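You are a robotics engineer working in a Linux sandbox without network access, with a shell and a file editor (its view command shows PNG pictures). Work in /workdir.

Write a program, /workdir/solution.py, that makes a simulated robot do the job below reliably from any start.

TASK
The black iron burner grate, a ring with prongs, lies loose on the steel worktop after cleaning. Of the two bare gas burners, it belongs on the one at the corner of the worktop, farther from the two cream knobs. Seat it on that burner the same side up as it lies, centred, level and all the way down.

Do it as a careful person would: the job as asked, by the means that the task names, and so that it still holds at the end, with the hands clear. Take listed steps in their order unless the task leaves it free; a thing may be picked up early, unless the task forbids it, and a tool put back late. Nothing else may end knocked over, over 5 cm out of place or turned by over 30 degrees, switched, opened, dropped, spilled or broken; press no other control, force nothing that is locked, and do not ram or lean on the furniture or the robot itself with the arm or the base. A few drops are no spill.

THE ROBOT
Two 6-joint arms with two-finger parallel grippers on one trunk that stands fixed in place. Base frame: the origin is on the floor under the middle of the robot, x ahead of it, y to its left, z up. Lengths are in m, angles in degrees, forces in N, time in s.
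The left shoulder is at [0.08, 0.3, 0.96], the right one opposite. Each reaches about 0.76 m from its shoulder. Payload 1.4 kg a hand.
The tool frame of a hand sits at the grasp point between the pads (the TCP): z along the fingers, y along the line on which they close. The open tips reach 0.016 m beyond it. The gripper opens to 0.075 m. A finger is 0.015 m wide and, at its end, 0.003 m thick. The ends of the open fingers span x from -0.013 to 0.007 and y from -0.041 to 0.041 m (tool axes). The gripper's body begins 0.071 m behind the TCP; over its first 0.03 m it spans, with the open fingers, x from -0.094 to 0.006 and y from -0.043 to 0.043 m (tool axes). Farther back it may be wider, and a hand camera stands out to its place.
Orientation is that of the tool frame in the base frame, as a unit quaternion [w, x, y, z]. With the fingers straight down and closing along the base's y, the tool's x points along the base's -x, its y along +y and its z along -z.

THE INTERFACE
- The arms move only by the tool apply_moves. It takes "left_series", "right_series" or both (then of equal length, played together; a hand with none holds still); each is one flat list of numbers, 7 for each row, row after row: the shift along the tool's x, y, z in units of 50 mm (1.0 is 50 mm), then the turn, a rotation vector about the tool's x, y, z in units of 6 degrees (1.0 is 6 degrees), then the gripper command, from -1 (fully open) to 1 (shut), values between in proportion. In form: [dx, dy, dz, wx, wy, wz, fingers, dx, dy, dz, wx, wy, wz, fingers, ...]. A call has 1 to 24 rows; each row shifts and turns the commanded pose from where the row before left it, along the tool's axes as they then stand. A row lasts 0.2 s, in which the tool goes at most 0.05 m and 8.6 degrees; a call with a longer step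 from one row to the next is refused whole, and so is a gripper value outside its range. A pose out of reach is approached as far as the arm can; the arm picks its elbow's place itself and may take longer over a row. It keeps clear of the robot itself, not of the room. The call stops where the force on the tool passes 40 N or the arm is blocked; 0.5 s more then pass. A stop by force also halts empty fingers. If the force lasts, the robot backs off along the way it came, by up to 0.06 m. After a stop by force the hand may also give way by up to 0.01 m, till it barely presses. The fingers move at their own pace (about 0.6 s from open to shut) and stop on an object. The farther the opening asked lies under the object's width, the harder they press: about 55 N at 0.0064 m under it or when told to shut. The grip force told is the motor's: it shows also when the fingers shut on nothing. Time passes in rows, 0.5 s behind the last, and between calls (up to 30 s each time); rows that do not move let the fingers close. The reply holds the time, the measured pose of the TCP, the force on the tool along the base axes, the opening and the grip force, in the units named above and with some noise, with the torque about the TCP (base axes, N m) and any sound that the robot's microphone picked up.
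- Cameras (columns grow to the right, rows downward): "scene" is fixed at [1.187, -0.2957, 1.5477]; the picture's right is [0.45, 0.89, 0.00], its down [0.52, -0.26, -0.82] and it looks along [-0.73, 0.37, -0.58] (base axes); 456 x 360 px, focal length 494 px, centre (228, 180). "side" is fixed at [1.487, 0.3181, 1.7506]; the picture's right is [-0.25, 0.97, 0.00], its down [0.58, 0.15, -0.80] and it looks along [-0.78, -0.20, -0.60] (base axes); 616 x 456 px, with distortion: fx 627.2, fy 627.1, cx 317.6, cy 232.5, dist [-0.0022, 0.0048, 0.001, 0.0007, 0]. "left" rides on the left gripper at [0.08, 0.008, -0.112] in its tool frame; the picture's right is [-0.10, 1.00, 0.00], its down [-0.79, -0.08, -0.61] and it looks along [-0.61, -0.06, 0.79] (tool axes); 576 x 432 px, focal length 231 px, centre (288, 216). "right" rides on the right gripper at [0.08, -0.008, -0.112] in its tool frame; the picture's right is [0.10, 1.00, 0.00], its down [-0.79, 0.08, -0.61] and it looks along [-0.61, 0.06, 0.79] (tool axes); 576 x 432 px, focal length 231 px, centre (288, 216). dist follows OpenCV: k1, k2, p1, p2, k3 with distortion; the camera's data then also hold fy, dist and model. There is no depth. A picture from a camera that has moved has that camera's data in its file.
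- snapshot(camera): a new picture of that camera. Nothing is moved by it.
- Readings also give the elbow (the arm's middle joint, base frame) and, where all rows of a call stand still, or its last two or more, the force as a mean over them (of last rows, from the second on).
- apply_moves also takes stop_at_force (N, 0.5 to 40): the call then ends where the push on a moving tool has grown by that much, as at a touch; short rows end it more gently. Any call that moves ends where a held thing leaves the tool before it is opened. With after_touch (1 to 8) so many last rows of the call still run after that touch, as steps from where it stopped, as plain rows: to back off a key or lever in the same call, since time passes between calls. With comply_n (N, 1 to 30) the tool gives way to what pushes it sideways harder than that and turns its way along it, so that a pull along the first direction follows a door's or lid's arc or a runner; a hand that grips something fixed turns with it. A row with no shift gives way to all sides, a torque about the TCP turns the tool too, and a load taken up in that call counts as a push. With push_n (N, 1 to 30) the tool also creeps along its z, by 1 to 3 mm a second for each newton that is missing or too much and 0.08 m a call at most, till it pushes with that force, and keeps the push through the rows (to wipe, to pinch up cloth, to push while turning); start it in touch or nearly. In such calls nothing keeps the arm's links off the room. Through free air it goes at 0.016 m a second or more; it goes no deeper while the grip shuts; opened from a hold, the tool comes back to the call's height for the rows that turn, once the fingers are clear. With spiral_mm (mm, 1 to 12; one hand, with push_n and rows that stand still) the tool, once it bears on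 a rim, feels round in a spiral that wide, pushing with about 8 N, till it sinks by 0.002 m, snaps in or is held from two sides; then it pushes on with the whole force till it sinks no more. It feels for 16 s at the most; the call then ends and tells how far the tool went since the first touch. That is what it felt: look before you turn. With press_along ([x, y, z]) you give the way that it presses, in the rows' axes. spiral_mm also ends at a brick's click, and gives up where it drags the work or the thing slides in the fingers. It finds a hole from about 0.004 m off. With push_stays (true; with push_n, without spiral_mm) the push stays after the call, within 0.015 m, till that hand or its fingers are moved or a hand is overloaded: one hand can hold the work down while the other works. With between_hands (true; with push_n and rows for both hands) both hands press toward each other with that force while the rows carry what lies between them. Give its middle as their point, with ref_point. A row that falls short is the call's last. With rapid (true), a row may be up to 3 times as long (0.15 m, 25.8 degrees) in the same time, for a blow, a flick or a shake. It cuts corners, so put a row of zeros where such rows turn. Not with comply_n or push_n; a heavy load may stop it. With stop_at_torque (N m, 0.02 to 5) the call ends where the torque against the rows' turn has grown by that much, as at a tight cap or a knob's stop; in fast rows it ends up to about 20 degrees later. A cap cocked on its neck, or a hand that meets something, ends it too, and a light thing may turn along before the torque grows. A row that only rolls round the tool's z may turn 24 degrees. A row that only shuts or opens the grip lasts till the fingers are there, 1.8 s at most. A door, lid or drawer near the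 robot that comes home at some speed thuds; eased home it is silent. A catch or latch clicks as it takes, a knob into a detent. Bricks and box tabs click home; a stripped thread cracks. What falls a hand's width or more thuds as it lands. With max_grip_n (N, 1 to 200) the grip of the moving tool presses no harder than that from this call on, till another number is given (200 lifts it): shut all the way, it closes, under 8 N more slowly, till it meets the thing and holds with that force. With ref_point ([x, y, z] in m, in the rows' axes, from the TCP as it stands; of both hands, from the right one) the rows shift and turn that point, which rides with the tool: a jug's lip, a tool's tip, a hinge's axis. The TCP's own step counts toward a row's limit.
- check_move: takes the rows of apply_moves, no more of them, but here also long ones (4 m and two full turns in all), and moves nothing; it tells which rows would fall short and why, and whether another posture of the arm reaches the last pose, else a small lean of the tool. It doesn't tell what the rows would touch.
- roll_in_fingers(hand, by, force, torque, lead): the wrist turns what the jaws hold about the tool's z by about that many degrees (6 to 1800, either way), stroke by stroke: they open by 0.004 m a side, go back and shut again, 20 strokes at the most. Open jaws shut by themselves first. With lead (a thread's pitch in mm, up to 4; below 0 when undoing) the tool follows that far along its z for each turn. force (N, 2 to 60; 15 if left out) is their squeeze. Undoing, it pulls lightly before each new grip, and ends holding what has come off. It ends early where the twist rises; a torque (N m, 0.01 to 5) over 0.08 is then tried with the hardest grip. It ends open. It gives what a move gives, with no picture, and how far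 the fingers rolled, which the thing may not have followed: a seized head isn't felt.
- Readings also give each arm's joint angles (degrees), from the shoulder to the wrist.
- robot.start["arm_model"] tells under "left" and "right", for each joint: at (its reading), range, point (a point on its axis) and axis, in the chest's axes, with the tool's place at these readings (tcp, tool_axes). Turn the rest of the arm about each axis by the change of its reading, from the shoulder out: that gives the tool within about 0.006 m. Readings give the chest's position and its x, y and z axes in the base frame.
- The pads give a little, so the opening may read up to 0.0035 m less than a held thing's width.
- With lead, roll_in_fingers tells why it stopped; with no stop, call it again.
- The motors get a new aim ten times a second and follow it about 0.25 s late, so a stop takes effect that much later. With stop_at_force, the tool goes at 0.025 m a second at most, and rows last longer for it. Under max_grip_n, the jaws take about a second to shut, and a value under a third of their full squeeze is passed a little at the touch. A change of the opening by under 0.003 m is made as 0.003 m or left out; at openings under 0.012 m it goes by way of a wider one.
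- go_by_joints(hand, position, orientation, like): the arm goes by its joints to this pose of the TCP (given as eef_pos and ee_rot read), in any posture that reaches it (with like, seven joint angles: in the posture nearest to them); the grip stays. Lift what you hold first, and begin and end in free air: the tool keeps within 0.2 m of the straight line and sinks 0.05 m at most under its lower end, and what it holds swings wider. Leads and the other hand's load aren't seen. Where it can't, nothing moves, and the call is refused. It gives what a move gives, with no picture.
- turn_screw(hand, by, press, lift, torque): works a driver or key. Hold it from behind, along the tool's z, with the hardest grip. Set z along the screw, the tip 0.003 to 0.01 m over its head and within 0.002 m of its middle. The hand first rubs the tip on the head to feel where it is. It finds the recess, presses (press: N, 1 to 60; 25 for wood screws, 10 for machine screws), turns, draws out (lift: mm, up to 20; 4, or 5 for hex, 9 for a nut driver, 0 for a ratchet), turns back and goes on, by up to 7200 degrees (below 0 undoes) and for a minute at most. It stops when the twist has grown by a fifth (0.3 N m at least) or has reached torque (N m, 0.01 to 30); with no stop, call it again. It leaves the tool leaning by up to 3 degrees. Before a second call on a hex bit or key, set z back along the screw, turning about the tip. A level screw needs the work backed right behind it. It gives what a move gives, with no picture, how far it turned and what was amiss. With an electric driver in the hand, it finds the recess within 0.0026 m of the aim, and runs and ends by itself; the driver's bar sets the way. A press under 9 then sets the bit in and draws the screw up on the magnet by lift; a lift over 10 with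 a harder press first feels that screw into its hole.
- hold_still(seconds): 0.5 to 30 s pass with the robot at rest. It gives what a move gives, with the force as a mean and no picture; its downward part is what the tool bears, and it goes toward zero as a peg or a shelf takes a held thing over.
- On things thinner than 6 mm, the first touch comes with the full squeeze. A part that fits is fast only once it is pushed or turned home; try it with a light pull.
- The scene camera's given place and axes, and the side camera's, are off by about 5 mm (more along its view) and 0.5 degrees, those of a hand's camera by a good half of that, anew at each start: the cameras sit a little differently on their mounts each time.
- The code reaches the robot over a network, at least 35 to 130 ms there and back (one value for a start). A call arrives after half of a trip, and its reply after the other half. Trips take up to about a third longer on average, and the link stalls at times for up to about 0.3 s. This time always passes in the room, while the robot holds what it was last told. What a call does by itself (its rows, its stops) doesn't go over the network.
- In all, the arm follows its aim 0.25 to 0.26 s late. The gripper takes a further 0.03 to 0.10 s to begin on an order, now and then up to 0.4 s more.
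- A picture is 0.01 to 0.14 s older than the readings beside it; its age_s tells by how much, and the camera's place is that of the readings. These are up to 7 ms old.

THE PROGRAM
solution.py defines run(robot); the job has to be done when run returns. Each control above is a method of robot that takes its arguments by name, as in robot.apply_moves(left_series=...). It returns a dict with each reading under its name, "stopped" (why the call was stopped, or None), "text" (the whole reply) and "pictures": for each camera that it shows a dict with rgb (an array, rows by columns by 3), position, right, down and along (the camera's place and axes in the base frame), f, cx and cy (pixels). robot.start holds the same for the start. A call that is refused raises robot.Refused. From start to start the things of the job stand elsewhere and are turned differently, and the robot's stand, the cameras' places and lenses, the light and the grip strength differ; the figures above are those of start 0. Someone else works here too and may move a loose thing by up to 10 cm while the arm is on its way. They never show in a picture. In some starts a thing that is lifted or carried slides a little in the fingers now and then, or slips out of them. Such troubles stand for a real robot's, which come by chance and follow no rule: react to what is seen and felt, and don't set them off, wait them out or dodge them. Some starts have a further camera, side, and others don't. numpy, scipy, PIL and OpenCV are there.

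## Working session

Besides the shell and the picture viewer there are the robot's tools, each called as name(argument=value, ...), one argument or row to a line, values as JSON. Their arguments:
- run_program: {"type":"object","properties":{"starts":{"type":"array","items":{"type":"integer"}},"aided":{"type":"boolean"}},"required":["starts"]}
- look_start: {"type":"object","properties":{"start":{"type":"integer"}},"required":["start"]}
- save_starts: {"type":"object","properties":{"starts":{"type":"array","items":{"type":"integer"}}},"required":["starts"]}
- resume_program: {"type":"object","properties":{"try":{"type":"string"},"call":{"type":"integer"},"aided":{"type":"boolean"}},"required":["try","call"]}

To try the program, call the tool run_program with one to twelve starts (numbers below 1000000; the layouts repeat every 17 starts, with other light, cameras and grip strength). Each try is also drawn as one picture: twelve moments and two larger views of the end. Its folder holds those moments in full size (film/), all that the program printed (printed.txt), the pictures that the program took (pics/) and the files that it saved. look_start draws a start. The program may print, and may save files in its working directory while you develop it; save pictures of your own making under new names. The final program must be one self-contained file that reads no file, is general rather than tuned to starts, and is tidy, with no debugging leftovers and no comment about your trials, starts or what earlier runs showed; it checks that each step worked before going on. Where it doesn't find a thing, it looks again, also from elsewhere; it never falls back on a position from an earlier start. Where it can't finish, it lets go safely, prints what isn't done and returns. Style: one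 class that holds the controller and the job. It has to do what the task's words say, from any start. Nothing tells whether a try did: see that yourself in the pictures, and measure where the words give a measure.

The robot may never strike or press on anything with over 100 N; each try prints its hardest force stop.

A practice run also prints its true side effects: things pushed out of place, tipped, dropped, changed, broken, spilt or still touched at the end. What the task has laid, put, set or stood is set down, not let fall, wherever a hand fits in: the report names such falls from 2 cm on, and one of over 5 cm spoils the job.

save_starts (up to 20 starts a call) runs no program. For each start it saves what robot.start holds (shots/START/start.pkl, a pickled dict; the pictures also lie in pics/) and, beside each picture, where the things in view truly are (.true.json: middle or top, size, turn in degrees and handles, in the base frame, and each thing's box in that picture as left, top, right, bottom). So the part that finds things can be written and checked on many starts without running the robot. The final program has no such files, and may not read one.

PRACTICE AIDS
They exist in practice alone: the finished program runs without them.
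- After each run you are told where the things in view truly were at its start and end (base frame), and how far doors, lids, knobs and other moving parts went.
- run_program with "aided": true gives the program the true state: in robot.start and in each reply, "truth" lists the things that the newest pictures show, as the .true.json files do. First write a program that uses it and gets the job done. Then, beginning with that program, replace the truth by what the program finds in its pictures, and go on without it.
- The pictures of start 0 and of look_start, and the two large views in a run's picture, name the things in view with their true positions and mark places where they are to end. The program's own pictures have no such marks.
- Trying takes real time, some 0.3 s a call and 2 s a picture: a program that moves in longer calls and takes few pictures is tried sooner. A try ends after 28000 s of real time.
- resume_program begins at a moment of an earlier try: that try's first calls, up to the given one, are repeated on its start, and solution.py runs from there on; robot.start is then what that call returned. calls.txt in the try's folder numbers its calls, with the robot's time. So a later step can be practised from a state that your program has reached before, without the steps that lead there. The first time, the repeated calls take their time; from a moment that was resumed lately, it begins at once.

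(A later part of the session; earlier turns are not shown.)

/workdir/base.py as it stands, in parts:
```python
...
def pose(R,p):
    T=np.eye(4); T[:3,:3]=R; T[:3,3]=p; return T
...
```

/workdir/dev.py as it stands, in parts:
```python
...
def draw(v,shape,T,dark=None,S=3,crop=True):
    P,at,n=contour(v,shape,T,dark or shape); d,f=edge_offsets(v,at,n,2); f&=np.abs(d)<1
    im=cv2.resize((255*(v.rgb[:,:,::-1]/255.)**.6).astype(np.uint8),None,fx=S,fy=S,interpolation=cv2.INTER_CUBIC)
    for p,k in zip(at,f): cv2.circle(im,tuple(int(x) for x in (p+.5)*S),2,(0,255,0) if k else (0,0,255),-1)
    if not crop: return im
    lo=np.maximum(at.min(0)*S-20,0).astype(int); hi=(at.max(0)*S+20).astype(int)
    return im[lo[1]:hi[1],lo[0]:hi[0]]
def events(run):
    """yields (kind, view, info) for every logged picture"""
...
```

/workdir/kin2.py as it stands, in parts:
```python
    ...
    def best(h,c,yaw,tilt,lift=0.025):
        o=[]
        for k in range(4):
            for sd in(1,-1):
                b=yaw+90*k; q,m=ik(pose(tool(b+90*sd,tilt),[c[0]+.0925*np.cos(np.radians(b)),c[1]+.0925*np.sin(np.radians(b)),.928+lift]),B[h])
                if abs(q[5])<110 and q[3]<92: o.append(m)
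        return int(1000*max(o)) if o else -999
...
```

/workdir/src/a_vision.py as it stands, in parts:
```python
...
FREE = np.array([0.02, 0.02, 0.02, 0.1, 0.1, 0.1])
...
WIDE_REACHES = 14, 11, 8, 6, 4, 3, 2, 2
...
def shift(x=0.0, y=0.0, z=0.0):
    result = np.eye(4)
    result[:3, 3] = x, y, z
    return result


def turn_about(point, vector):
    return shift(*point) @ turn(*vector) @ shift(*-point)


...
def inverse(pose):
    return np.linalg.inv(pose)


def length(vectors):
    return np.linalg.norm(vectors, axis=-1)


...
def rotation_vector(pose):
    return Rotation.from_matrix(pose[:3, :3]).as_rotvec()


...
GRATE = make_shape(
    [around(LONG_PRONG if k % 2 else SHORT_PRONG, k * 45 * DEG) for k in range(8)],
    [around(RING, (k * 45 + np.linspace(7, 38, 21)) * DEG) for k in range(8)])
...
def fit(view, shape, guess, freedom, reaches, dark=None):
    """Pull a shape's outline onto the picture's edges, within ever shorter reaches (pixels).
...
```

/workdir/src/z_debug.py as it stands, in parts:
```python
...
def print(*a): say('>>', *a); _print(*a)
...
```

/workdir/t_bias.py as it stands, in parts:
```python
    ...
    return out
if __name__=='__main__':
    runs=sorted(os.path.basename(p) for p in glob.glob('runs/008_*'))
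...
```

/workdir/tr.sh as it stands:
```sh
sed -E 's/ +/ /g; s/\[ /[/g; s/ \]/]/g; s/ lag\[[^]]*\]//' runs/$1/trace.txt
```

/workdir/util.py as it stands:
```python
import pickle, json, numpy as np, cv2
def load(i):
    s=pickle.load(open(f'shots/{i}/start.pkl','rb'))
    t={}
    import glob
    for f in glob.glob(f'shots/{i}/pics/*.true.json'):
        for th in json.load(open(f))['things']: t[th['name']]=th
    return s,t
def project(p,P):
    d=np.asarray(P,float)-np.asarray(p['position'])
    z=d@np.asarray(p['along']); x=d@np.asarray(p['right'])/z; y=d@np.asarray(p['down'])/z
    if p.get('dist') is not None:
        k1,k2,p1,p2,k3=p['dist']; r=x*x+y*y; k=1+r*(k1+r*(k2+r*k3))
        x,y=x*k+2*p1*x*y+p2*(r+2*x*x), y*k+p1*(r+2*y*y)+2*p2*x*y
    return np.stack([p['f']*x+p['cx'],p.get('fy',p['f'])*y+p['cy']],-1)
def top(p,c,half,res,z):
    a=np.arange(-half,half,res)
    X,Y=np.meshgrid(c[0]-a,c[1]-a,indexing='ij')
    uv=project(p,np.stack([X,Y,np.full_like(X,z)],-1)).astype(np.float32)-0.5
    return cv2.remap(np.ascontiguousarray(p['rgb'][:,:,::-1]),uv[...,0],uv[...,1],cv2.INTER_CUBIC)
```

run_program(
  starts=[16,17,18,19,8,2,15,14],
  aided=true,
)

```text
start 16: the program ran to its end; ended at 66 s after 45 calls; force stops 0; side effects: none; picture: runs/009_start16/film.png
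truly, at the start (base frame, m): burner grate middle [0.598, -0.068, 0.922], turned 47.0 degrees; right burner's grate seat top [0.629, 0.157, 0.91], turned -180.0 degrees; oven temperature dial middle [0.611, 0.27, 0.726], turned to 0.0 degrees (shut 0.0, open 260.0); drip bowl middle [0.629, 0.157, 0.893], turned -180.0 degrees
truly, at the end (base frame, m): burner grate middle [0.63, 0.158, 0.92], turned 85.0 degrees; right burner's grate seat top [0.629, 0.157, 0.91], turned -180.0 degrees
truly, parts that move: oven temperature dial turns from 0 (shut) to 260 (open) degrees: 0 at the start, 0 to 0 on the way, 0 at the end; oven mode dial turns from 0 (shut) to 270 (open) degrees: 0 at the start, 0 to 0 on the way, 0 at the end
Done: the grate was last seen 2 mm from the corner burner's middle.

start 17: the program ran to its end; ended at 126 s after 89 calls; force stops 0; side effects: none; picture: runs/009_start17/film.png
truly, at the start (base frame, m): burner grate middle [0.615, -0.113, 0.922], turned -146.0 degrees; right burner's grate seat top [0.629, 0.207, 0.91], turned -180.0 degrees; drip bowl middle [0.629, 0.207, 0.893], turned -180.0 degrees; oven temperature dial middle [0.611, 0.32, 0.726], turned to 0.0 degrees (shut 0.0, open 260.0)
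truly, at the end (base frame, m): burner grate middle [0.63, 0.207, 0.92], turned -100.0 degrees; right burner's grate seat top [0.629, 0.207, 0.91], turned -180.0 degrees
truly, parts that move: oven temperature dial turns from 0 (shut) to 260 (open) degrees: 0 at the start, 0 to 0 on the way, 0 at the end; oven mode dial turns from 0 (shut) to 270 (open) degrees: 0 at the start, 0 to 0 on the way, 0 at the end
Done: the grate was last seen 1 mm from the corner burner's middle.

start 18: the program ran to its end; ended at 84 s after 52 calls; force stops 0; side effects: none; picture: runs/009_start18/film.png
truly, at the start (base frame, m): burner grate middle [0.595, -0.207, 0.922], turned 61.0 degrees; right burner's grate seat top [0.629, 0.107, 0.91], turned -180.0 degrees; oven temperature dial middle [0.611, 0.22, 0.726], turned to 0.0 degrees (shut 0.0, open 260.0); drip bowl middle [0.629, 0.107, 0.893], turned -180.0 degrees
truly, at the end (base frame, m): burner grate middle [0.628, 0.106, 0.92], turned 91.0 degrees; right burner's grate seat top [0.629, 0.107, 0.91], turned -180.0 degrees
truly, parts that move: oven temperature dial turns from 0 (shut) to 260 (open) degrees: 0 at the start, 0 to 0 on the way, 0 at the end
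Done: the grate was last seen 1 mm from the corner burner's middle.

start 19: the program ran to its end; ended at 186 s after 128 calls; force stops 0; side effects: none; picture: runs/009_start19/film.png
truly, at the start (base frame, m): burner grate middle [0.6, -0.106, 0.922], turned 3.0 degrees; right burner's grate seat top [0.629, 0.107, 0.91], turned -180.0 degrees; oven temperature dial middle [0.611, 0.22, 0.726], turned to 0.0 degrees (shut 0.0, open 260.0); drip bowl middle [0.629, 0.107, 0.893], turned -180.0 degrees
truly, at the end (base frame, m): burner grate middle [0.625, 0.107, 0.92], turned 3.0 degrees; right burner's grate seat top [0.629, 0.107, 0.91], turned -180.0 degrees
truly, parts that move: oven temperature dial turns from 0 (shut) to 260 (open) degrees: 0 at the start, 0 to 0 on the way, 0 at the end
A step failed: the fingers didn't get round the prong.
A step failed: stopped in row 11 (left hand): the held thing left the tool; the commanded pose is now the measured one.
A step failed: the grate isn't where it was seen.
A step failed: the grate isn't where it was seen.
A step failed: the grate isn't where it was seen.
Done: the grate was last seen 3 mm from the corner burner's middle.

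start 8: the program ran to its end; ended at 105 s after 74 calls; force stops 0; side effects: none; picture: runs/009_start8/film.png
truly, at the start (base frame, m): burner grate middle [0.562, -0.128, 0.922], turned -11.0 degrees; right burner's grate seat top [0.629, 0.107, 0.91], turned -180.0 degrees; oven temperature dial middle [0.611, 0.22, 0.726], turned to 0.0 degrees (shut 0.0, open 260.0); drip bowl middle [0.629, 0.107, 0.893], turned -180.0 degrees
truly, at the end (base frame, m): burner grate middle [0.629, 0.106, 0.92], turned -11.0 degrees; right burner's grate seat top [0.629, 0.107, 0.91], turned -180.0 degrees
truly, parts that move: oven temperature dial turns from 0 (shut) to 260 (open) degrees: 0 at the start, 0 to 0 on the way, 0 at the end; oven mode dial turns from 0 (shut) to 270 (open) degrees: 0 at the start, 0 to 0 on the way, 0 at the end
A step failed: the fingers didn't get round the prong.
Done: the grate was last seen 2 mm from the corner burner's middle.

start 2: the program ran to its end; ended at 118 s after 90 calls; force stops 0; side effects: none; picture: runs/009_start2/film.png
truly, at the start (base frame, m): burner grate middle [0.6, -0.106, 0.922], turned 3.0 degrees; right burner's grate seat top [0.629, 0.107, 0.91], turned -180.0 degrees; oven temperature dial middle [0.611, 0.22, 0.726], turned to 0.0 degrees (shut 0.0, open 260.0); drip bowl middle [0.629, 0.107, 0.893], turned -180.0 degrees
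truly, at the end (base frame, m): burner grate middle [0.629, 0.11, 0.92], turned 3.0 degrees; right burner's grate seat top [0.629, 0.107, 0.91], turned -180.0 degrees
truly, parts that move: oven temperature dial turns from 0 (shut) to 260 (open) degrees: 0 at the start, 0 to 0 on the way, 0 at the end; oven mode dial turns from 0 (shut) to 270 (open) degrees: 0 at the start, 0 to 0 on the way, 0 at the end
A step failed: the fingers didn't get round the prong.
Done: the grate was last seen 3 mm from the corner burner's middle.

start 15: the program ran to its end; ended at 111 s after 73 calls; force stops 0; side effects: none; picture: runs/009_start15/film.png
truly, at the start (base frame, m): burner grate middle [0.686, -0.162, 0.922], turned -117.0 degrees; right burner's grate seat top [0.679, 0.157, 0.91], turned -180.0 degrees; oven temperature dial middle [0.661, 0.27, 0.726], turned to 0.0 degrees (shut 0.0, open 260.0); drip bowl middle [0.679, 0.157, 0.893], turned -180.0 degrees
truly, at the end (base frame, m): burner grate middle [0.68, 0.157, 0.92], turned -89.0 degrees; right burner's grate seat top [0.679, 0.157, 0.91], turned -180.0 degrees
truly, parts that move: oven temperature dial turns from 0 (shut) to 260 (open) degrees: 0 at the start, 0 to 0 on the way, 0 at the end; oven mode dial turns from 0 (shut) to 270 (open) degrees: 0 at the start, 0 to 0 on the way, 0 at the end
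Done: the grate was last seen 1 mm from the corner burner's middle.

start 14: the program ran to its end; ended at 162 s after 115 calls; force stops 0; side effects: none; picture: runs/009_start14/film.png
truly, at the start (base frame, m): burner grate middle [0.675, -0.17, 0.922], turned -151.0 degrees; right burner's grate seat top [0.679, 0.157, 0.91], turned -180.0 degrees; oven temperature dial middle [0.661, 0.27, 0.726], turned to 0.0 degrees (shut 0.0, open 260.0); drip bowl middle [0.679, 0.157, 0.893], turned -180.0 degrees
truly, at the end (base frame, m): burner grate middle [0.678, 0.16, 0.92], turned -90.0 degrees; right burner's grate seat top [0.679, 0.157, 0.91], turned -180.0 degrees
truly, parts that move: oven temperature dial turns from 0 (shut) to 260 (open) degrees: 0 at the start, 0 to 0 on the way, 0 at the end
A step failed: the fingers didn't get round the prong.
A step failed: stopped in row 8 (right hand): the held thing left the tool; the commanded pose is now the measured one.
Done: the grate was last seen 2 mm from the corner burner's middle.
```

```bash
cd /workdir && bash tr.sh 009_start19 | grep -v clear_hands | cut -c1-190
```

```text
 afar [-26.3 -214.2] yaw4 sl0.0 ['[-33.9 -212.3] sh0.93 n880'] true[-29. -213.] t0
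== left tilt48 az4 at[0.584 -0.006 0.935] turn-0 to[0. 0.] 
 15.2 take l n33 p[0.54 -0.01 1.03] e[0.2 -0.4 5.2][-0.3 -0.4 -0.] m8 F12 w75.0 | [0.6, -0.106] y3.0 t0 [0.91, 0.933]
 sight fing0.86[1.7 0.9 -1.4] sh[0.68, 0.85, 0.84, 0.84, 0.85, 0.84] n490 doubt0.2 d[9.3 -15.8 10.5][-1. -2.7 0.2]
 17.1 take l n 4 p[0.561 -0.025 0.976] e[-0.5 -1.6 7.][-0.6 -0.1 -0.1] m22 F10 w75.0 | [0.6, -0.106] y3.0 t0 [0.91, 0.933]
 17.8 take l n 1 p[0.562 -0.023 0.965] e[-0.2 0.9 -4.][0.3 0.1 0.1] m25 F2 w75.0 | [0.6, -0.106] y3.0 t0 [0.91, 0.933]
 sight fing0.74[1.9 0.4 -2.1] sh[0.74] n271 doubt0.3 d[-3.3 2. -0.1][-0.1 0.2 0.3]
 19.3 take l n 4 p[0.587 -0.016 0.941] e[-1.5 3.4 -2.2][0.5 -0.1 0.1] m20 F8 w75.0 | [0.6, -0.106] y3.0 t0 [0.91, 0.933]
 20.1 take l n 1 p[0.59 -0.02 0.944] e[1.7 -0.5 1.2][0. -0.5 0.3] m16 F10 w75.0 | [0.6, -0.106] y3.0 t0 [0.91, 0.933]
 20.9 take l n 1 p[0.59 -0.021 0.944] e[1.1 -0.7 0.7][0.1 -0.3 -0.1] m16 F5 w75.0 | [0.6, -0.106] y3.0 t0 [0.91, 0.933]
 sight fing0.72[1.7 0.8 -1.] sh[0.7] n187 doubt0.4 d[-1.7 0.3 -1.2][0.1 0.1 0.1]
 21.8 take l n 1 p[0.589 -0.021 0.943] e[1.7 -1.1 1.][0.1 -0. -0.2] m15 F6 w75.0 | [0.6, -0.106] y3.0 t0 [0.91, 0.933]
 22.6 take l n 1 p[0.588 -0.02 0.938] e[1.2 0. -4.2][0.4 0.3 -0.] m16 F15 w74.8 | [0.6, -0.106] y3.0 t0 [0.91, 0.933]
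 23.3 take l n 1 p[0.587 -0.02 0.938] e[0.3 -0.3 -4.4][-0.1 0.1 0.2] m18 F9 w75.0 | [0.6, -0.106] y3.0 t0 [0.91, 0.933]
 24.1 take l n 1 p[0.585 -0.018 0.939] e[-1.7 1.8 -3.2][0.3 0.7 0.1] m18 F5 w75.0 | [0.6, -0.106] y3.0 t0 [0.91, 0.933]
 sight fing0.64[1.6 1. -1.] sh[0.76] n179 doubt0.4 d[0.2 -0.3 0.3][-0. -0.4 -0.2]
 25.1 take l n 1 p[0.587 -0.018 0.939] e[-0.7 1.8 -3.1][0.3 0.7 0.1] m18 F17 w75.0 | [0.6, -0.106] y3.0 t0 [0.91, 0.933]
 25.9 take l n 1 p[0.586 -0.02 0.938] e[-1.6 -0.4 -4.4][-0. 0.2 -0.] m21 F10 w75.0 | [0.6, -0.106] y3.0 t0 [0.91, 0.933]
 26.6 take l n 1 p[0.587 -0.022 0.947] e[0.1 -1.7 5.][-0.5 -0.5 -0.1] m19 F13 w75.0 | [0.6, -0.106] y3.0 t0 [0.91, 0.933]
 27.4 take l n 1 p[0.588 -0.019 0.948] e[0.2 0.8 5.8][-0.3 -0.2 0.1] m18 F8 w75.0 | [0.6, -0.106] y3.0 t0 [0.91, 0.933]
 sight fing0.73[1.5 1.5 -1.3] sh[0.75] n213 doubt0.3 d[-0.2 -0.2 0.7][-0.1 0.4 0.2]
>> A step failed: the fingers didn't get round the prong.
 28.7 set_grip l n 3 p[0.587 -0.02 0.948] e[0. -0. 5.5][-0.4 -0.2 0.] m18 F2 w75.0 | [0.6, -0.106] y3.0 t0 [0.91, 0.933]
 afar [-26.3 -214.2] yaw4 sl0.0 ['[-26.3 -214.2] sh0.92 n873'] true[-29. -213.] t0
== left tilt48 az4 at[0.584 -0.006 0.935] turn0 to[-0. 0.] 
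 48.1 take l n33 p[0.54 -0.008 1.028] e[-0.1 1.8 3.4][-0.2 -0.4 -0.1] m10 F9 w75.0 | [0.6, -0.106] y3.0 t0 [0.91, 0.933]
 sight fing0.87[1.5 0.8 -1.2] sh[0.26, 0.84, 0.84, 0.84, 0.84, 0.84] n482 doubt0.2 d[9.4 -15.7 10.9][-1. -2.7 0.2]
 50.1 take l n 4 p[0.562 -0.023 0.972] e[0.5 0.7 2.9][-0.3 -0.2 0.1] m24 F5 w75.0 | [0.6, -0.106] y3.0 t0 [0.91, 0.933]
 sight fing0.83[1.7 0.8 -1.3] sh[0.75] n306 doubt0.3 d[-3. 1.4 -0.2][-0.1 0.2 0.3]
 51.8 take l n 5 p[0.588 -0.02 0.949] e[-1.7 -0.1 5.5][-0.1 -0.7 0.3] m18 F7 w75.0 | [0.6, -0.106] y3.0 t0 [0.91, 0.933]
 52.6 take l n 1 p[0.59 -0.021 0.943] e[1.1 -0.5 -0.6][-0. -0.2 0.] m16 F8 w75.0 | [0.6, -0.106] y3.0 t0 [0.91, 0.933]
 sight fing0.71[1.6 0.6 -1.] sh[0.7] n183 doubt0.4 d[-1.3 1.6 -1.8][0.1 0.2 0.3]
 53.5 take l n 1 p[0.589 -0.02 0.942] e[1.5 -0.7 -0.2][0.1 0.1 -0.1] m15 F7 w75.0 | [0.6, -0.106] y3.0 t0 [0.91, 0.933]
 sight fing0.68[1.5 1. -1.1] sh[0.74] n188 doubt0.4 d[0.1 -0.3 0.4][-0. -0.1 0.]
 55.0 set_grip l n 3 p[0.589 -0.02 0.941] e[1.2 -1.2 -0.7][0.1 0.2 -0.3] m16 F5 w57.2 | [0.6, -0.106] y3.0 t0 [0.91, 0.934]
 57.1 carry l n 7 p[0.592 -0.021 0.962] e[3.1 -0.9 2.9][-0.4 -0.3 0.2] m7 F15 w57.2 | [0.602, -0.107] y3.0 t0 [0.927, 0.951]
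 60.6 carry l n14 p[0.644 0.146 1.02] e[0. 0. 0.][-0. 0. 0.] m62 F1 w0.0 stopped in row 11 (left hand): the held thing left the tool; the commanded pose is now the measured one | [0.626, 0.0
>> A step failed: stopped in row 11 (left hand): the held thing left the tool; the commanded pose is now the measured one.
 62.2 set_grip l n 3 p[0.644 0.146 1.02] e[0. -0.1 0.1][-0. 0. 0.] m62 F2 w75.0 | [0.626, 0.016] y3.0 t0 [0.91, 0.935]
 afar [-1.8 -92.5] yaw4 sl0.0 ['[-1.8 -92.5] sh0.90 n494'] true[-3. -91.] t0
== left tilt44 az4 at[0.609 0.115 0.935] turn-0 to[0. 0.] 
 79.2 take l n28 p[0.566 0.114 1.031] e[-1.5 1.4 2.8][-0.1 -0.3 -0.4] m35 F7 w75.0 | [0.626, 0.016] y3.0 t0 [0.91, 0.935]
 sight fing0.91[1.6 1.1 -1.] sh[0.85, 0.84, 0.84, 0.85, 0.84, 0.85] n341 doubt0.2 d[12.2 -11. 9.1][0.4 -2.3 -0.1]
 81.1 take l n 4 p[0.591 0.101 0.98] e[-0.3 -1.1 8.5][-0.7 -0.4 -0.] m47 F2 w75.0 | [0.626, 0.016] y3.0 t0 [0.91, 0.935]
 81.9 take l n 1 p[0.592 0.103 0.972] e[0.3 0.4 -0.3][0. -0.1 0.2] m48 F3 w75.0 | [0.626, 0.016] y3.0 t0 [0.91, 0.935]
 sight fing0.83[1.5 1.1 -1.2] sh[0.81] n187 doubt0.4 d[-3.6 -0.4 -1.6][-0.4 -0.2 -0.2]
 83.6 take l n 5 p[0.614 0.105 0.937] e[-2.9 1.5 -4.5][0.9 0.5 0.2] m43 F11 w75.0 | [0.626, 0.016] y3.0 t0 [0.91, 0.935]
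 84.4 take l n 1 p[0.617 0.103 0.94] e[-0.6 -1.2 -2.2][0.2 -0.2 -0.2] m44 F3 w75.0 | [0.626, 0.016] y3.0 t0 [0.91, 0.935]
 85.1 take l n 1 p[0.62 0.104 0.946] e[2.7 -0.2 3.9][-0.4 -0.6 -0.] m41 F12 w75.0 | [0.626, 0.016] y3.0 t0 [0.91, 0.935]
 85.9 take l n 1 p[0.62 0.103 0.946] e[2.2 -0.7 3.6][-0.4 -0.5 -0.] m41 F2 w75.0 | [0.626, 0.016] y3.0 t0 [0.91, 0.935]
 sight fing0.70[1.3 0.9 -1.5] sh[0.65] n101 doubt0.9 d[2.5 2.6 2.3][2.1 1.5 -0.4]
 87.0 take l n 2 p[0.621 0.104 0.947] e[-0. -1.4 -0.8][-0.7 0.1 -0.1] m30 F10 w75.0 | [0.626, 0.016] y3.0 t0 [0.91, 0.935]
 sight fing0.71[1.9 1. -1.1] sh[0.62] n92 doubt0.9 d[-7.7 5.5 3.8][1.5 0.9 0.3]
 88.1 take l n 2 p[0.614 0.109 0.945] e[1.1 -1.6 -8.6][-0.5 0.9 -0.2] m29 F4 w75.0 | [0.626, 0.016] y3.0 t0 [0.91, 0.935]
 89.0 take l n 1 p[0.614 0.11 0.947] e[0.7 -0.6 -6.7][0.2 0.7 -0.1] m29 F15 w75.0 | [0.626, 0.016] y3.0 t0 [0.91, 0.935]
 90.0 take l n 1 p[0.612 0.111 0.952] e[-1. 0.2 -1.6][0.1 0.1 -0.1] m31 F5 w75.0 | [0.626, 0.016] y3.0 t0 [0.91, 0.935]
 sight fing0.73[2. 0.2 -1.3] sh[0.53] n74 doubt1.0 d[-8.3 7.6 5.7][0.9 0.8 -0.3]
>> A step failed: the grate isn't where it was seen.
 91.3 set_grip l n 3 p[0.612 0.111 0.953] e[-0.9 0.3 -1.2][0.1 -0. -0.1] m31 F5 w75.0 | [0.626, 0.016] y3.0 t0 [0.91, 0.935]
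 afar [-2.3 -91.5] yaw4 sl0.0 ['[-2.3 -91.5] sh0.88 n479'] true[-4. -90.] t0
== left tilt40 az4 at[0.608 0.116 0.935] turn-0 to[0. 0.] 
108.4 take l n28 p[0.569 0.115 1.034] e[-0.6 1.3 3.6][-0.1 -0.6 -0.3] m16 F14 w75.0 | [0.625, 0.017] y3.0 t0 [0.91, 0.935]
 sight fing0.88[1.9 1. -1.] sh[0.84, 0.83, 0.83, 0.83, 0.83, 0.83] n342 doubt0.2 d[12.9 -11. 8.2][0.6 -2.3 -0.2]
110.5 take l n 5 p[0.593 0.104 0.983] e[-0.8 0.5 9.9][-0.6 -0.7 0.1] m30 F2 w75.0 | [0.625, 0.017] y3.0 t0 [0.91, 0.935]
111.3 take l n 1 p[0.593 0.104 0.966] e[-0.7 0.6 -7.1][0.3 0.6 -0.1] m32 F11 w75.0 | [0.625, 0.017] y3.0 t0 [0.91, 0.935]
112.1 take l n 1 p[0.594 0.103 0.972] e[0.2 0.1 -1.3][0.1 0.1 -0.1] m30 F2 w75.0 | [0.625, 0.017] y3.0 t0 [0.91, 0.935]
 sight fing0.77[1.8 0.9 -1.3] sh[0.84] n217 doubt0.3 d[-3.5 -1. -1.][-0.4 -0.4 -0.2]
113.8 take l n 5 p[0.614 0.103 0.942] e[-2.9 -1.4 0.3][0.3 0.4 0.1] m27 F8 w75.0 | [0.625, 0.017] y3.0 t0 [0.91, 0.935]
114.6 take l n 1 p[0.618 0.102 0.944] e[1.1 -2. 2.1][0. -0.5 -0.] m27 F6 w75.0 | [0.625, 0.017] y3.0 t0 [0.91, 0.935]
115.4 take l n 1 p[0.619 0.105 0.943] e[1.9 0.5 1.5][-0.2 -0.3 -0.2] m27 F3 w75.0 | [0.625, 0.017] y3.0 t0 [0.91, 0.935]
116.2 take l n 1 p[0.616 0.105 0.938] e[-1.3 1. -4.2][0.3 0.6 -0.1] m28 F7 w75.0 | [0.625, 0.017] y3.0 t0 [0.91, 0.935]
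 sight fing0.64[1.9 0.9 -1.2] sh[0.44] n70 doubt0.7 d[-3.5 6.9 1.2][1.7 -0.1 -0.6]
>> A step failed: the grate isn't where it was seen.
117.5 set_grip l n 3 p[0.616 0.106 0.938] e[-1.1 1.3 -3.9][0.2 0.5 -0.2] m28 F1 w75.0 | [0.625, 0.017] y3.0 t0 [0.91, 0.935]
 afar [-2.3 -91.5] yaw4 sl0.0 ['[-2.3 -91.5] sh0.87 n476'] true[-4. -90.] t0
== left tilt44 az4 at[0.608 0.116 0.935] turn0 to[-0. 0.] 
134.6 take l n28 p[0.566 0.114 1.031] e[-1.1 1. 2.7][-0.3 -0.1 -0.3] m34 F6 w75.0 | [0.625, 0.017] y3.0 t0 [0.91, 0.935]
 sight fing0.90[1.6 0.7 -1.4] sh[0.83, 0.84, 0.83, 0.84, 0.84, 0.84] n334 doubt0.2 d[12.4 -10.8 8.7][0.4 -2.3 -0.1]
136.5 take l n 4 p[0.59 0.103 0.98] e[-0.9 -0.2 8.1][-0.8 -0.3 -0.1] m48 F2 w75.0 | [0.625, 0.017] y3.0 t0 [0.91, 0.935]
137.2 take l n 1 p[0.591 0.103 0.971] e[0.1 -0.7 -0.5][-0. -0.2 0.2] m49 F3 w75.0 | [0.625, 0.017] y3.0 t0 [0.91, 0.935]
 sight fing0.85[1.7 0.8 -1.3] sh[0.84] n193 doubt0.4 d[-3.3 -1.3 -1.7][-0.5 -0.5 -0.1]
139.2 take l n 5 p[0.615 0.104 0.939] e[-1.5 -0.5 -2.4][0.8 -0. 0.3] m45 F4 w75.0 | [0.625, 0.017] y3.0 t0 [0.91, 0.935]
139.9 take l n 1 p[0.617 0.104 0.94] e[0.3 -0.2 -1.8][-0.1 0.2 -0.1] m44 F8 w75.0 | [0.625, 0.017] y3.0 t0 [0.91, 0.935]
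 sight fing0.68[1.6 0.8 -1.3] sh[0.58] n91 doubt0.8 d[4.1 3.4 2.4][1.9 1.5 -2.2]
>> A step failed: the grate isn't where it was seen.
141.2 set_grip l n 3 p[0.617 0.104 0.939] e[0.4 -0.1 -1.9][-0.1 0.1 0.] m44 F7 w75.0 | [0.625, 0.017] y3.0 t0 [0.91, 0.935]
 afar [-2.3 -91.5] yaw4 sl0.0 ['[-2.3 -91.5] sh0.88 n478'] true[-4. -90.] t0
== left tilt40 az4 at[0.608 0.116 0.935] turn-0 to[0. 0.] 
158.6 take l n28 p[0.571 0.115 1.036] e[0.8 1.5 4.9][-0.2 -0.3 -0.2] m13 F9 w75.0 | [0.625, 0.017] y3.0 t0 [0.91, 0.935]
 sight fing0.87[1.7 0.9 -1.2] sh[0.85, 0.85, 0.86, 0.86, 0.86, 0.85] n347 doubt0.2 d[13.1 -11.2 7.9][0.5 -2.4 -0.2]
160.7 take l n 5 p[0.593 0.103 0.976] e[-0.5 0.1 3.7][-0.5 -0.2 0.2] m31 F5 w75.0 | [0.625, 0.017] y3.0 t0 [0.91, 0.935]
 sight fing0.84[1.5 0.7 -1.4] sh[0.79] n218 doubt0.3 d[-3.6 0. -0.5][-0.3 -0.1 -0.2]
162.4 take l n 5 p[0.615 0.105 0.947] e[-2.7 0.3 4.9][0.2 -0.1 0.1] m27 F9 w75.0 | [0.625, 0.017] y3.0 t0 [0.91, 0.935]
163.2 take l n 1 p[0.616 0.104 0.942] e[-1. -0.5 -0.6][0.1 0.1 0.2] m27 F6 w75.0 | [0.625, 0.017] y3.0 t0 [0.91, 0.935]
 sight fing0.62[1.8 0.8 -1.5] sh[0.8] n127 doubt0.7 d[1.2 1.5 -2.][-0.1 0.1 -0.]
164.1 take l n 1 p[0.619 0.105 0.94] e[0.1 -1.1 -0.2][0. 0.1 -0.1] m26 F8 w75.0 | [0.625, 0.017] y3.0 t0 [0.91, 0.935]
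 sight fing0.64[1.6 0.7 -1.5] sh[0.82] n126 doubt0.7 d[-0.9 0.1 -0.3][0.1 -0.3 0.1]
165.6 set_grip l n 3 p[0.62 0.105 0.94] e[0.7 -1.9 0.4][-0.1 -0.1 -0.] m25 F8 w57.2 | [0.625, 0.017] y3.0 t0 [0.91, 0.935]
167.5 carry l n 7 p[0.623 0.103 0.962] e[3.4 -1.6 3.6][-0.6 -0.9 0.] m17 F14 w57.2 | [0.629, 0.016] y3.0 t0 [0.928, 0.954]
168.3 carry l n 1 p[0.621 0.104 0.958] e[1.3 -0.8 -0.6][-0.2 -0.2 -0.1] m18 F7 w57.2 | [0.626, 0.017] y3.0 t1 [0.923, 0.95]
170.1 carry l n 6 p[0.624 0.196 0.946] e[2.1 0.1 -12.7][0.5 1.4 0.7] m40 F12 w57.2 | [0.63, 0.108] y4.0 t1 [0.908, 0.939]
170.9 carry l n 1 p[0.622 0.196 0.955] e[0. -0.5 -3.2][-0.1 0.1 -0.3] m44 F9 w57.2 | [0.626, 0.107] y3.0 t1 [0.92, 0.949]
172.4 set_down l n 5 p[0.622 0.196 0.946] e[0.2 -0.2 3.][-0.1 -0.3 -0.3] m49 F11 w57.2 | [0.627, 0.107] y3.0 t1 [0.911, 0.94]
174.4 set_down l n 7 p[0.62 0.196 0.936] e[-1.6 0.1 2.][-0.1 0.3 -0.] m53 F8 w57.2 | [0.625, 0.107] y3.0 t0 [0.908, 0.932]
 afar None [None] true[-4. 0.] t0
176.4 ease_down l n 1 p[0.62 0.196 0.937] e[0. -0.5 8.2][0. -0.3 0.] m54 F6 w57.2 | [0.625, 0.107] y3.0 t0 [0.908, 0.932]
178.7 set_grip l n 3 p[0.62 0.196 0.937] e[-0.5 -0.3 8.6][0. -0.3 0.] m54 F0 w75.0 | [0.625, 0.107] y3.0 t0 [0.908, 0.932]
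 afar [-3.2 -0.3] yaw4 sl0.0 ['[-3.2 -0.3] sh0.96 n153'] true[-4. 0.] t0
>> Done: the grate was last seen 3 mm from the corner burner's middle.
```

```bash
cd /workdir && for s in 8 2 14; do echo $s; bash tr.sh 009_start$s | grep -B14 "didn't get" | cut -c1-170; done
```

```text
8
 55.7 take l n 1 p[0.64 0.193 0.934] e[0.8 -0.4 -1.9][-0. 0.3 0.1] m36 F12 w75.0 | [0.623, 0.106] y-11.0 t0 [0.908, 0.932]
 56.4 take l n 1 p[0.64 0.193 0.934] e[1. -0.5 -1.9][0.1 0.1 0.1] m37 F4 w75.0 | [0.623, 0.106] y-11.0 t0 [0.908, 0.932]
 57.2 take l n 1 p[0.64 0.193 0.933] e[0.9 -0.5 -2.6][0.1 0. 0.1] m38 F10 w75.0 | [0.623, 0.106] y-11.0 t0 [0.908, 0.932]
 sight fing0.81[-3.5 -1.9 -3.6] sh[0.87] n106 doubt0.5 d[-1.6 -1.7 -0.][-0.1 -0.1 -0.2]
 58.1 take l n 1 p[0.64 0.192 0.933] e[2.2 0.9 -2.6][0.2 0. 0.2] m38 F7 w75.0 | [0.623, 0.106] y-11.0 t0 [0.908, 0.932]
 58.8 take l n 1 p[0.639 0.192 0.934] e[1.7 0.4 -2.1][0.1 -0. 0.1] m39 F13 w75.0 | [0.623, 0.106] y-11.0 t0 [0.908, 0.932]
 59.6 take l n 1 p[0.638 0.192 0.934] e[0.7 0.5 -2.1][0.1 0.1 0.1] m39 F11 w75.0 | [0.623, 0.106] y-11.0 t0 [0.908, 0.932]
 60.5 take l n 1 p[0.635 0.192 0.934] e[-2.4 0.4 -2.1][-0. 0.3 -0.1] m41 F5 w75.0 | [0.623, 0.106] y-11.0 t0 [0.908, 0.932]
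 sight fing0.79[-3.3 -2.6 -3.5] sh[0.87] n104 doubt0.4 d[0.3 0.9 0.7][-0.1 0. 0.1]
 61.4 take l n 1 p[0.635 0.192 0.934] e[-2.6 -0.9 -2.7][0.1 0.2 -0.3] m41 F4 w75.0 | [0.623, 0.106] y-11.0 t0 [0.908, 0.932]
 62.1 take l n 1 p[0.636 0.192 0.942] e[-1.7 -0. 5.5][-0. 0. -0.] m38 F6 w75.0 | [0.623, 0.106] y-11.0 t0 [0.908, 0.932]
 62.9 take l n 1 p[0.637 0.193 0.942] e[-0.5 0.5 5.8][-0.2 -0.2 -0.1] m38 F3 w75.0 | [0.623, 0.106] y-11.0 t0 [0.908, 0.932]
 63.6 take l n 1 p[0.638 0.192 0.94] e[0.7 -0.2 4.3][-0.3 -0.6 -0.1] m39 F2 w75.0 | [0.623, 0.106] y-11.0 t0 [0.908, 0.932]
 sight fing0.76[-3.3 -1.9 -3.6] sh[0.9] n123 doubt0.4 d[0.5 0.5 -1.3][0. 0.1 -0.]
>> A step failed: the fingers didn't get round the prong.
2
 61.1 take l n 1 p[0.596 0.193 0.965] e[0.4 0.1 -1.5][-0. -0. -0.1] m64 F2 w75.0 | [0.623, 0.104] y3.0 t0 [0.908, 0.932]
 sight fing0.69[-0.4 0.1 0.3] sh[0.92] n163 doubt0.4 d[-5.7 -2.1 0.3][0.3 0.4 0.7]
 62.6 take l n 4 p[0.612 0.191 0.934] e[-3.4 -0.9 -4.][0.3 0.7 -0.3] m57 F7 w75.0 | [0.623, 0.104] y3.0 t0 [0.908, 0.932]
 63.4 take l n 1 p[0.616 0.191 0.937] e[0.2 -0.8 -0.5][0.1 0.1 -0.] m55 F2 w75.0 | [0.623, 0.104] y3.0 t0 [0.908, 0.932]
 sight fing0.66[-0.4 -0. 0.1] sh[0.68] n81 doubt0.5 d[-2.3 1.4 2.5][1.7 0.7 0.9]
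 64.5 take l n 2 p[0.614 0.193 0.942] e[2.1 0.6 -0.9][-0. -0.3 0.1] m52 F7 w75.0 | [0.623, 0.104] y3.0 t0 [0.908, 0.932]
 65.3 take l n 1 p[0.614 0.192 0.942] e[2.1 -0.3 -0.6][0. -0.4 -0.] m52 F2 w75.0 | [0.623, 0.104] y3.0 t0 [0.908, 0.932]
 66.0 take l n 1 p[0.614 0.192 0.942] e[1.3 -0.3 -1.][-0. -0.1 -0.] m52 F4 w75.0 | [0.623, 0.104] y3.0 t0 [0.908, 0.932]
 sight fing0.60[-0.5 -0.1 0.6] sh[0.89] n118 doubt0.5 d[1.2 -2. -2.8][-1.8 -0.8 -0.9]
 67.2 take l n 2 p[0.614 0.191 0.934] e[-1.2 -0.6 -2.6][0.7 0.6 0.1] m56 F10 w75.0 | [0.623, 0.104] y3.0 t0 [0.908, 0.932]
 67.9 take l n 1 p[0.614 0.191 0.934] e[-1.2 -0.4 -2.6][0.5 0.6 0.1] m56 F4 w75.0 | [0.623, 0.104] y3.0 t0 [0.908, 0.932]
 68.7 take l n 1 p[0.614 0.191 0.935] e[-0.5 -0. -2.1][-0. -0.1 0.] m59 F7 w75.0 | [0.623, 0.104] y3.0 t0 [0.908, 0.932]
 69.5 take l n 1 p[0.614 0.192 0.935] e[-0.6 0.2 -2.2][-0.3 0. -0.1] m59 F2 w75.0 | [0.623, 0.104] y3.0 t0 [0.908, 0.932]
 sight fing0.72[-0.4 -0. 0.7] sh[0.65] n76 doubt0.6 d[-0.8 2.2 2.7][1.3 0.4 0.7]
>> A step failed: the fingers didn't get round the prong.
14
 21.1 take r n 1 p[0.629 -0.086 0.931] e[1.9 1.1 -0.][0. -0.2 -0.3] m31 F9 w75.0 | [0.675, -0.17] y-151.0 t0 [0.91, 0.933]
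 21.9 take r n 1 p[0.629 -0.087 0.932] e[2.3 0.2 0.5][0.1 -0.1 -0.2] m31 F7 w75.0 | [0.675, -0.17] y-151.0 t0 [0.91, 0.933]
 22.6 take r n 1 p[0.627 -0.087 0.928] e[0.2 0.9 -3.4][-0.1 0.3 0.1] m32 F3 w75.0 | [0.675, -0.17] y-151.0 t0 [0.91, 0.933]
 sight fing0.63[0.7 -1.6 3.8] sh[0.83] n221 doubt0.3 d[-0.8 -0.1 0.7][0.1 -0. 0.1]
 23.5 take r n 1 p[0.627 -0.087 0.928] e[1. 1.1 -4.1][-0.1 0.1 -0.] m33 F7 w75.0 | [0.675, -0.17] y-151.0 t0 [0.91, 0.933]
 24.3 take r n 1 p[0.627 -0.087 0.928] e[1. 0.5 -4.][0. -0.2 0.] m34 F4 w75.0 | [0.675, -0.17] y-151.0 t0 [0.91, 0.933]
 25.1 take r n 1 p[0.624 -0.088 0.928] e[-1.5 0.3 -3.9][-0.2 0.3 -0.] m34 F5 w75.0 | [0.675, -0.17] y-151.0 t0 [0.91, 0.933]
 25.9 take r n 1 p[0.624 -0.089 0.93] e[-1.8 -1.3 -1.6][-0.4 0.5 -0.1] m33 F8 w75.0 | [0.675, -0.17] y-151.0 t0 [0.91, 0.933]
 sight fing0.66[0.5 -2. 3.9] sh[0.79] n220 doubt0.3 d[0.4 -1.1 0.8][-0.2 0.1 -0.]
 26.8 take r n 1 p[0.622 -0.089 0.93] e[-3.7 -0.2 -2.2][-0.4 0.8 0.3] m33 F5 w75.0 | [0.675, -0.17] y-151.0 t0 [0.91, 0.933]
 27.6 take r n 1 p[0.625 -0.09 0.932] e[-1.4 -1.7 -0.8][-0.2 0.4 0.] m33 F10 w75.0 | [0.675, -0.17] y-151.0 t0 [0.91, 0.933]
 28.3 take r n 1 p[0.628 -0.088 0.936] e[1.6 0.5 3.3][0.2 -0.7 -0.] m33 F3 w75.0 | [0.675, -0.17] y-151.0 t0 [0.91, 0.933]
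 29.3 take r n 1 p[0.626 -0.088 0.935] e[-0.1 0.9 2.8][0.1 -0.2 0.1] m32 F12 w75.0 | [0.675, -0.17] y-151.0 t0 [0.91, 0.933]
 sight fing0.72[0.6 -1.2 3.8] sh[0.8] n243 doubt0.2 d[-0.2 -0.6 -0.8][-0.1 0.1 -0.1]
>> A step failed: the fingers didn't get round the prong.
```

```bash
cd /workdir && cat > t_v.py <<'E'
from dev import *
ims=[]
for run,ts in (('009_start19',(81.9,85.9,116.2,163.2)),('009_start2',(63.4,66.0))):
    for k,v,i in events(run):
        if k=='sight' and min(abs(i.time-t) for t in ts)<0.15:
            im=draw(v,GRATE,i.pose,i.dark,S=2,crop=False)[:600]; ims.append(cv2.resize(im,None,fx=.8,fy=.8,interpolation=cv2.INTER_AREA))
cv2.imwrite('my/close9.png',np.vstack([np.hstack(ims[k:k+2]) for k in (0,2,4)]))
E
python t_v.py
```

```text
(no output)
```

View /workdir/my/close9.png

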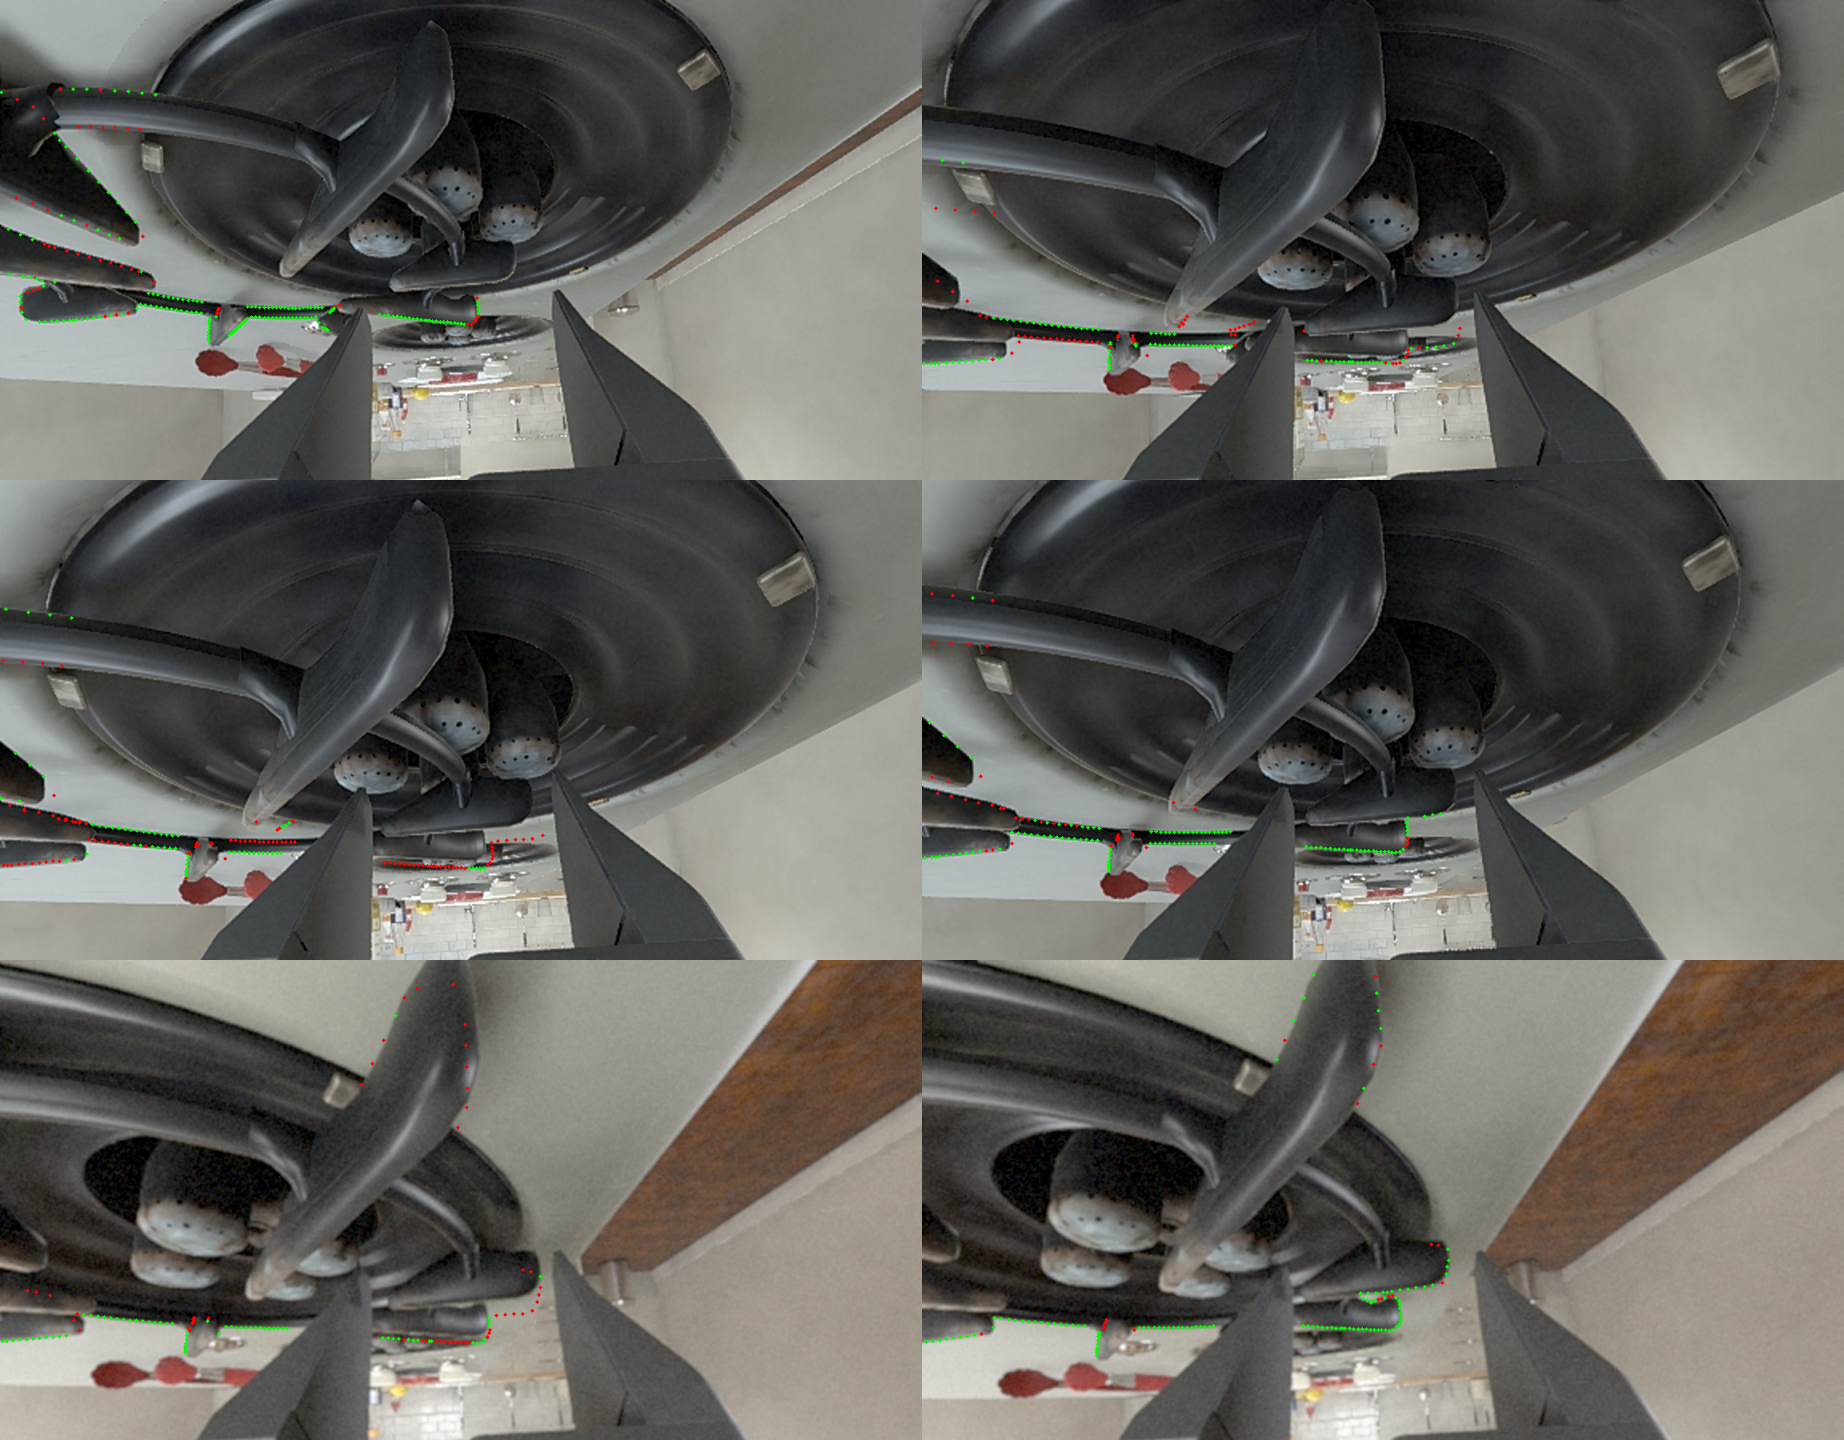

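```bash
cd /workdir && cat > t_close3.py <<'E'
from dev import *
import glob,os,time
from multiprocessing import Pool
def fr(t,r): return np.repeat([t,r],3)
W=WIDE_REACHES; M=(8,6,4,3,2,2); N=(4,3,3,2,2)
S={'now':(0,FREE,[W]),'WMN':(0,FREE,[W,M,N]),'pWMN':(1,FREE,[W,M,N]),'WMN.003':(0,fr(.02,.003),[W,M,N]),'pWMN.003':(1,fr(.02,.003),[W,M,N]),'pWN.003':(1,fr(.02,.003),[W,N]),'pW.003':(1,fr(.02,.003),[W]),'pM.003':(1,fr(.02,.003),[M]),'WM.01':(0,fr(.02,.01),[W,M]),'pWM.01':(1,fr(.02,.01),[W,M]),'star':(2,FREE,[M]),'star.01':(2,fr(.02,.01),[M]),'starN':(2,fr(.02,.01),[(6,4,3,2,2)])}
def one(run):
    out=[]; leg=None
    for k,v,i in events(run):
        if k!='sight': continue
        if i.leg is not leg: leg=i.leg; n=0; true=i.guess; cur={s:i.pose for s in S}; tool=i.tool; continue
        n+=1; res={}
        for s,(p,f,rs) in S.items():
            g=[cur[s]]
            if p==1:
                tw=rotation_vector(g[0]@inverse(true)); g=[turn_about(i.tool[:3,3],tw)@turn_about(tool[:3,3],-tw)@g[0]]
            if p==2: g+=[shift(*d)@g[0] for d in np.vstack([np.eye(3),-np.eye(3)])*0.004]
            res[s]=max((fit(v,GRATE,q,f,r,i.dark) for r in rs for q in g),key=lambda f:f.count); cur[s]=res[s].pose
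        tool=i.tool; best=max(res.values(),key=lambda f:f.count)
        if best.share<0.55: continue
        P=np.array([(res[s].pose@leg.hold)[:3,3] for s in S]); ok=[res[s].count>0.93*best.count for s in S]; ref=np.median(P[ok],0)
        out.append((run,i.time,length(P-ref)*1000,[res[s].share for s in S]))
    return out
if __name__=='__main__':
    runs=sorted(os.path.basename(p) for p in glob.glob('runs/00[89]_*'))
    R=sum(Pool(2).map(one,runs),[]); E=np.array([r[2] for r in R]); H=np.array([r[3] for r in R]); print(len(R))
    for k,s in enumerate(S): print(f"{s:10s} >1mm {(E[:,k]>1).sum()} >2mm {(E[:,k]>2).sum()} max {E[:,k].max():.1f} share mean {H[:,k].mean():.3f} min {H[:,k].min():.2f}",R[E[:,k].argmax()][:2])
E
time python t_close3.py
```

```text
144
now        >1mm 10 >2mm 8 max 26.0 share mean 0.808 min 0.44 ('009_start19', 90.0)
WMN        >1mm 2 >2mm 1 max 2.4 share mean 0.822 min 0.71 ('008_start8', 92.1)
pWMN       >1mm 2 >2mm 1 max 2.4 share mean 0.822 min 0.70 ('008_start8', 92.1)
WMN.003    >1mm 16 >2mm 7 max 4.5 share mean 0.814 min 0.70 ('008_start8', 101.6)
pWMN.003   >1mm 16 >2mm 8 max 4.5 share mean 0.814 min 0.69 ('008_start8', 101.6)
pWN.003    >1mm 16 >2mm 8 max 4.5 share mean 0.813 min 0.66 ('008_start8', 101.6)
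pW.003     >1mm 17 >2mm 8 max 4.5 share mean 0.811 min 0.65 ('008_start8', 101.6)
pM.003     >1mm 16 >2mm 8 max 4.5 share mean 0.812 min 0.69 ('008_start8', 101.6)
WM.01      >1mm 0 >2mm 0 max 0.8 share mean 0.822 min 0.71 ('009_start19', 20.9)
pWM.01     >1mm 0 >2mm 0 max 0.9 share mean 0.822 min 0.71 ('009_start19', 20.9)
star       >1mm 3 >2mm 2 max 4.7 share mean 0.825 min 0.70 ('009_start19', 87.0)
star.01    >1mm 0 >2mm 0 max 0.8 share mean 0.824 min 0.71 ('009_start19', 20.9)
starN      >1mm 0 >2mm 0 max 0.8 share mean 0.825 min 0.71 ('009_start19', 20.9)
real	1m22.185s
user	2m34.401s
sys	0m0.192s
```

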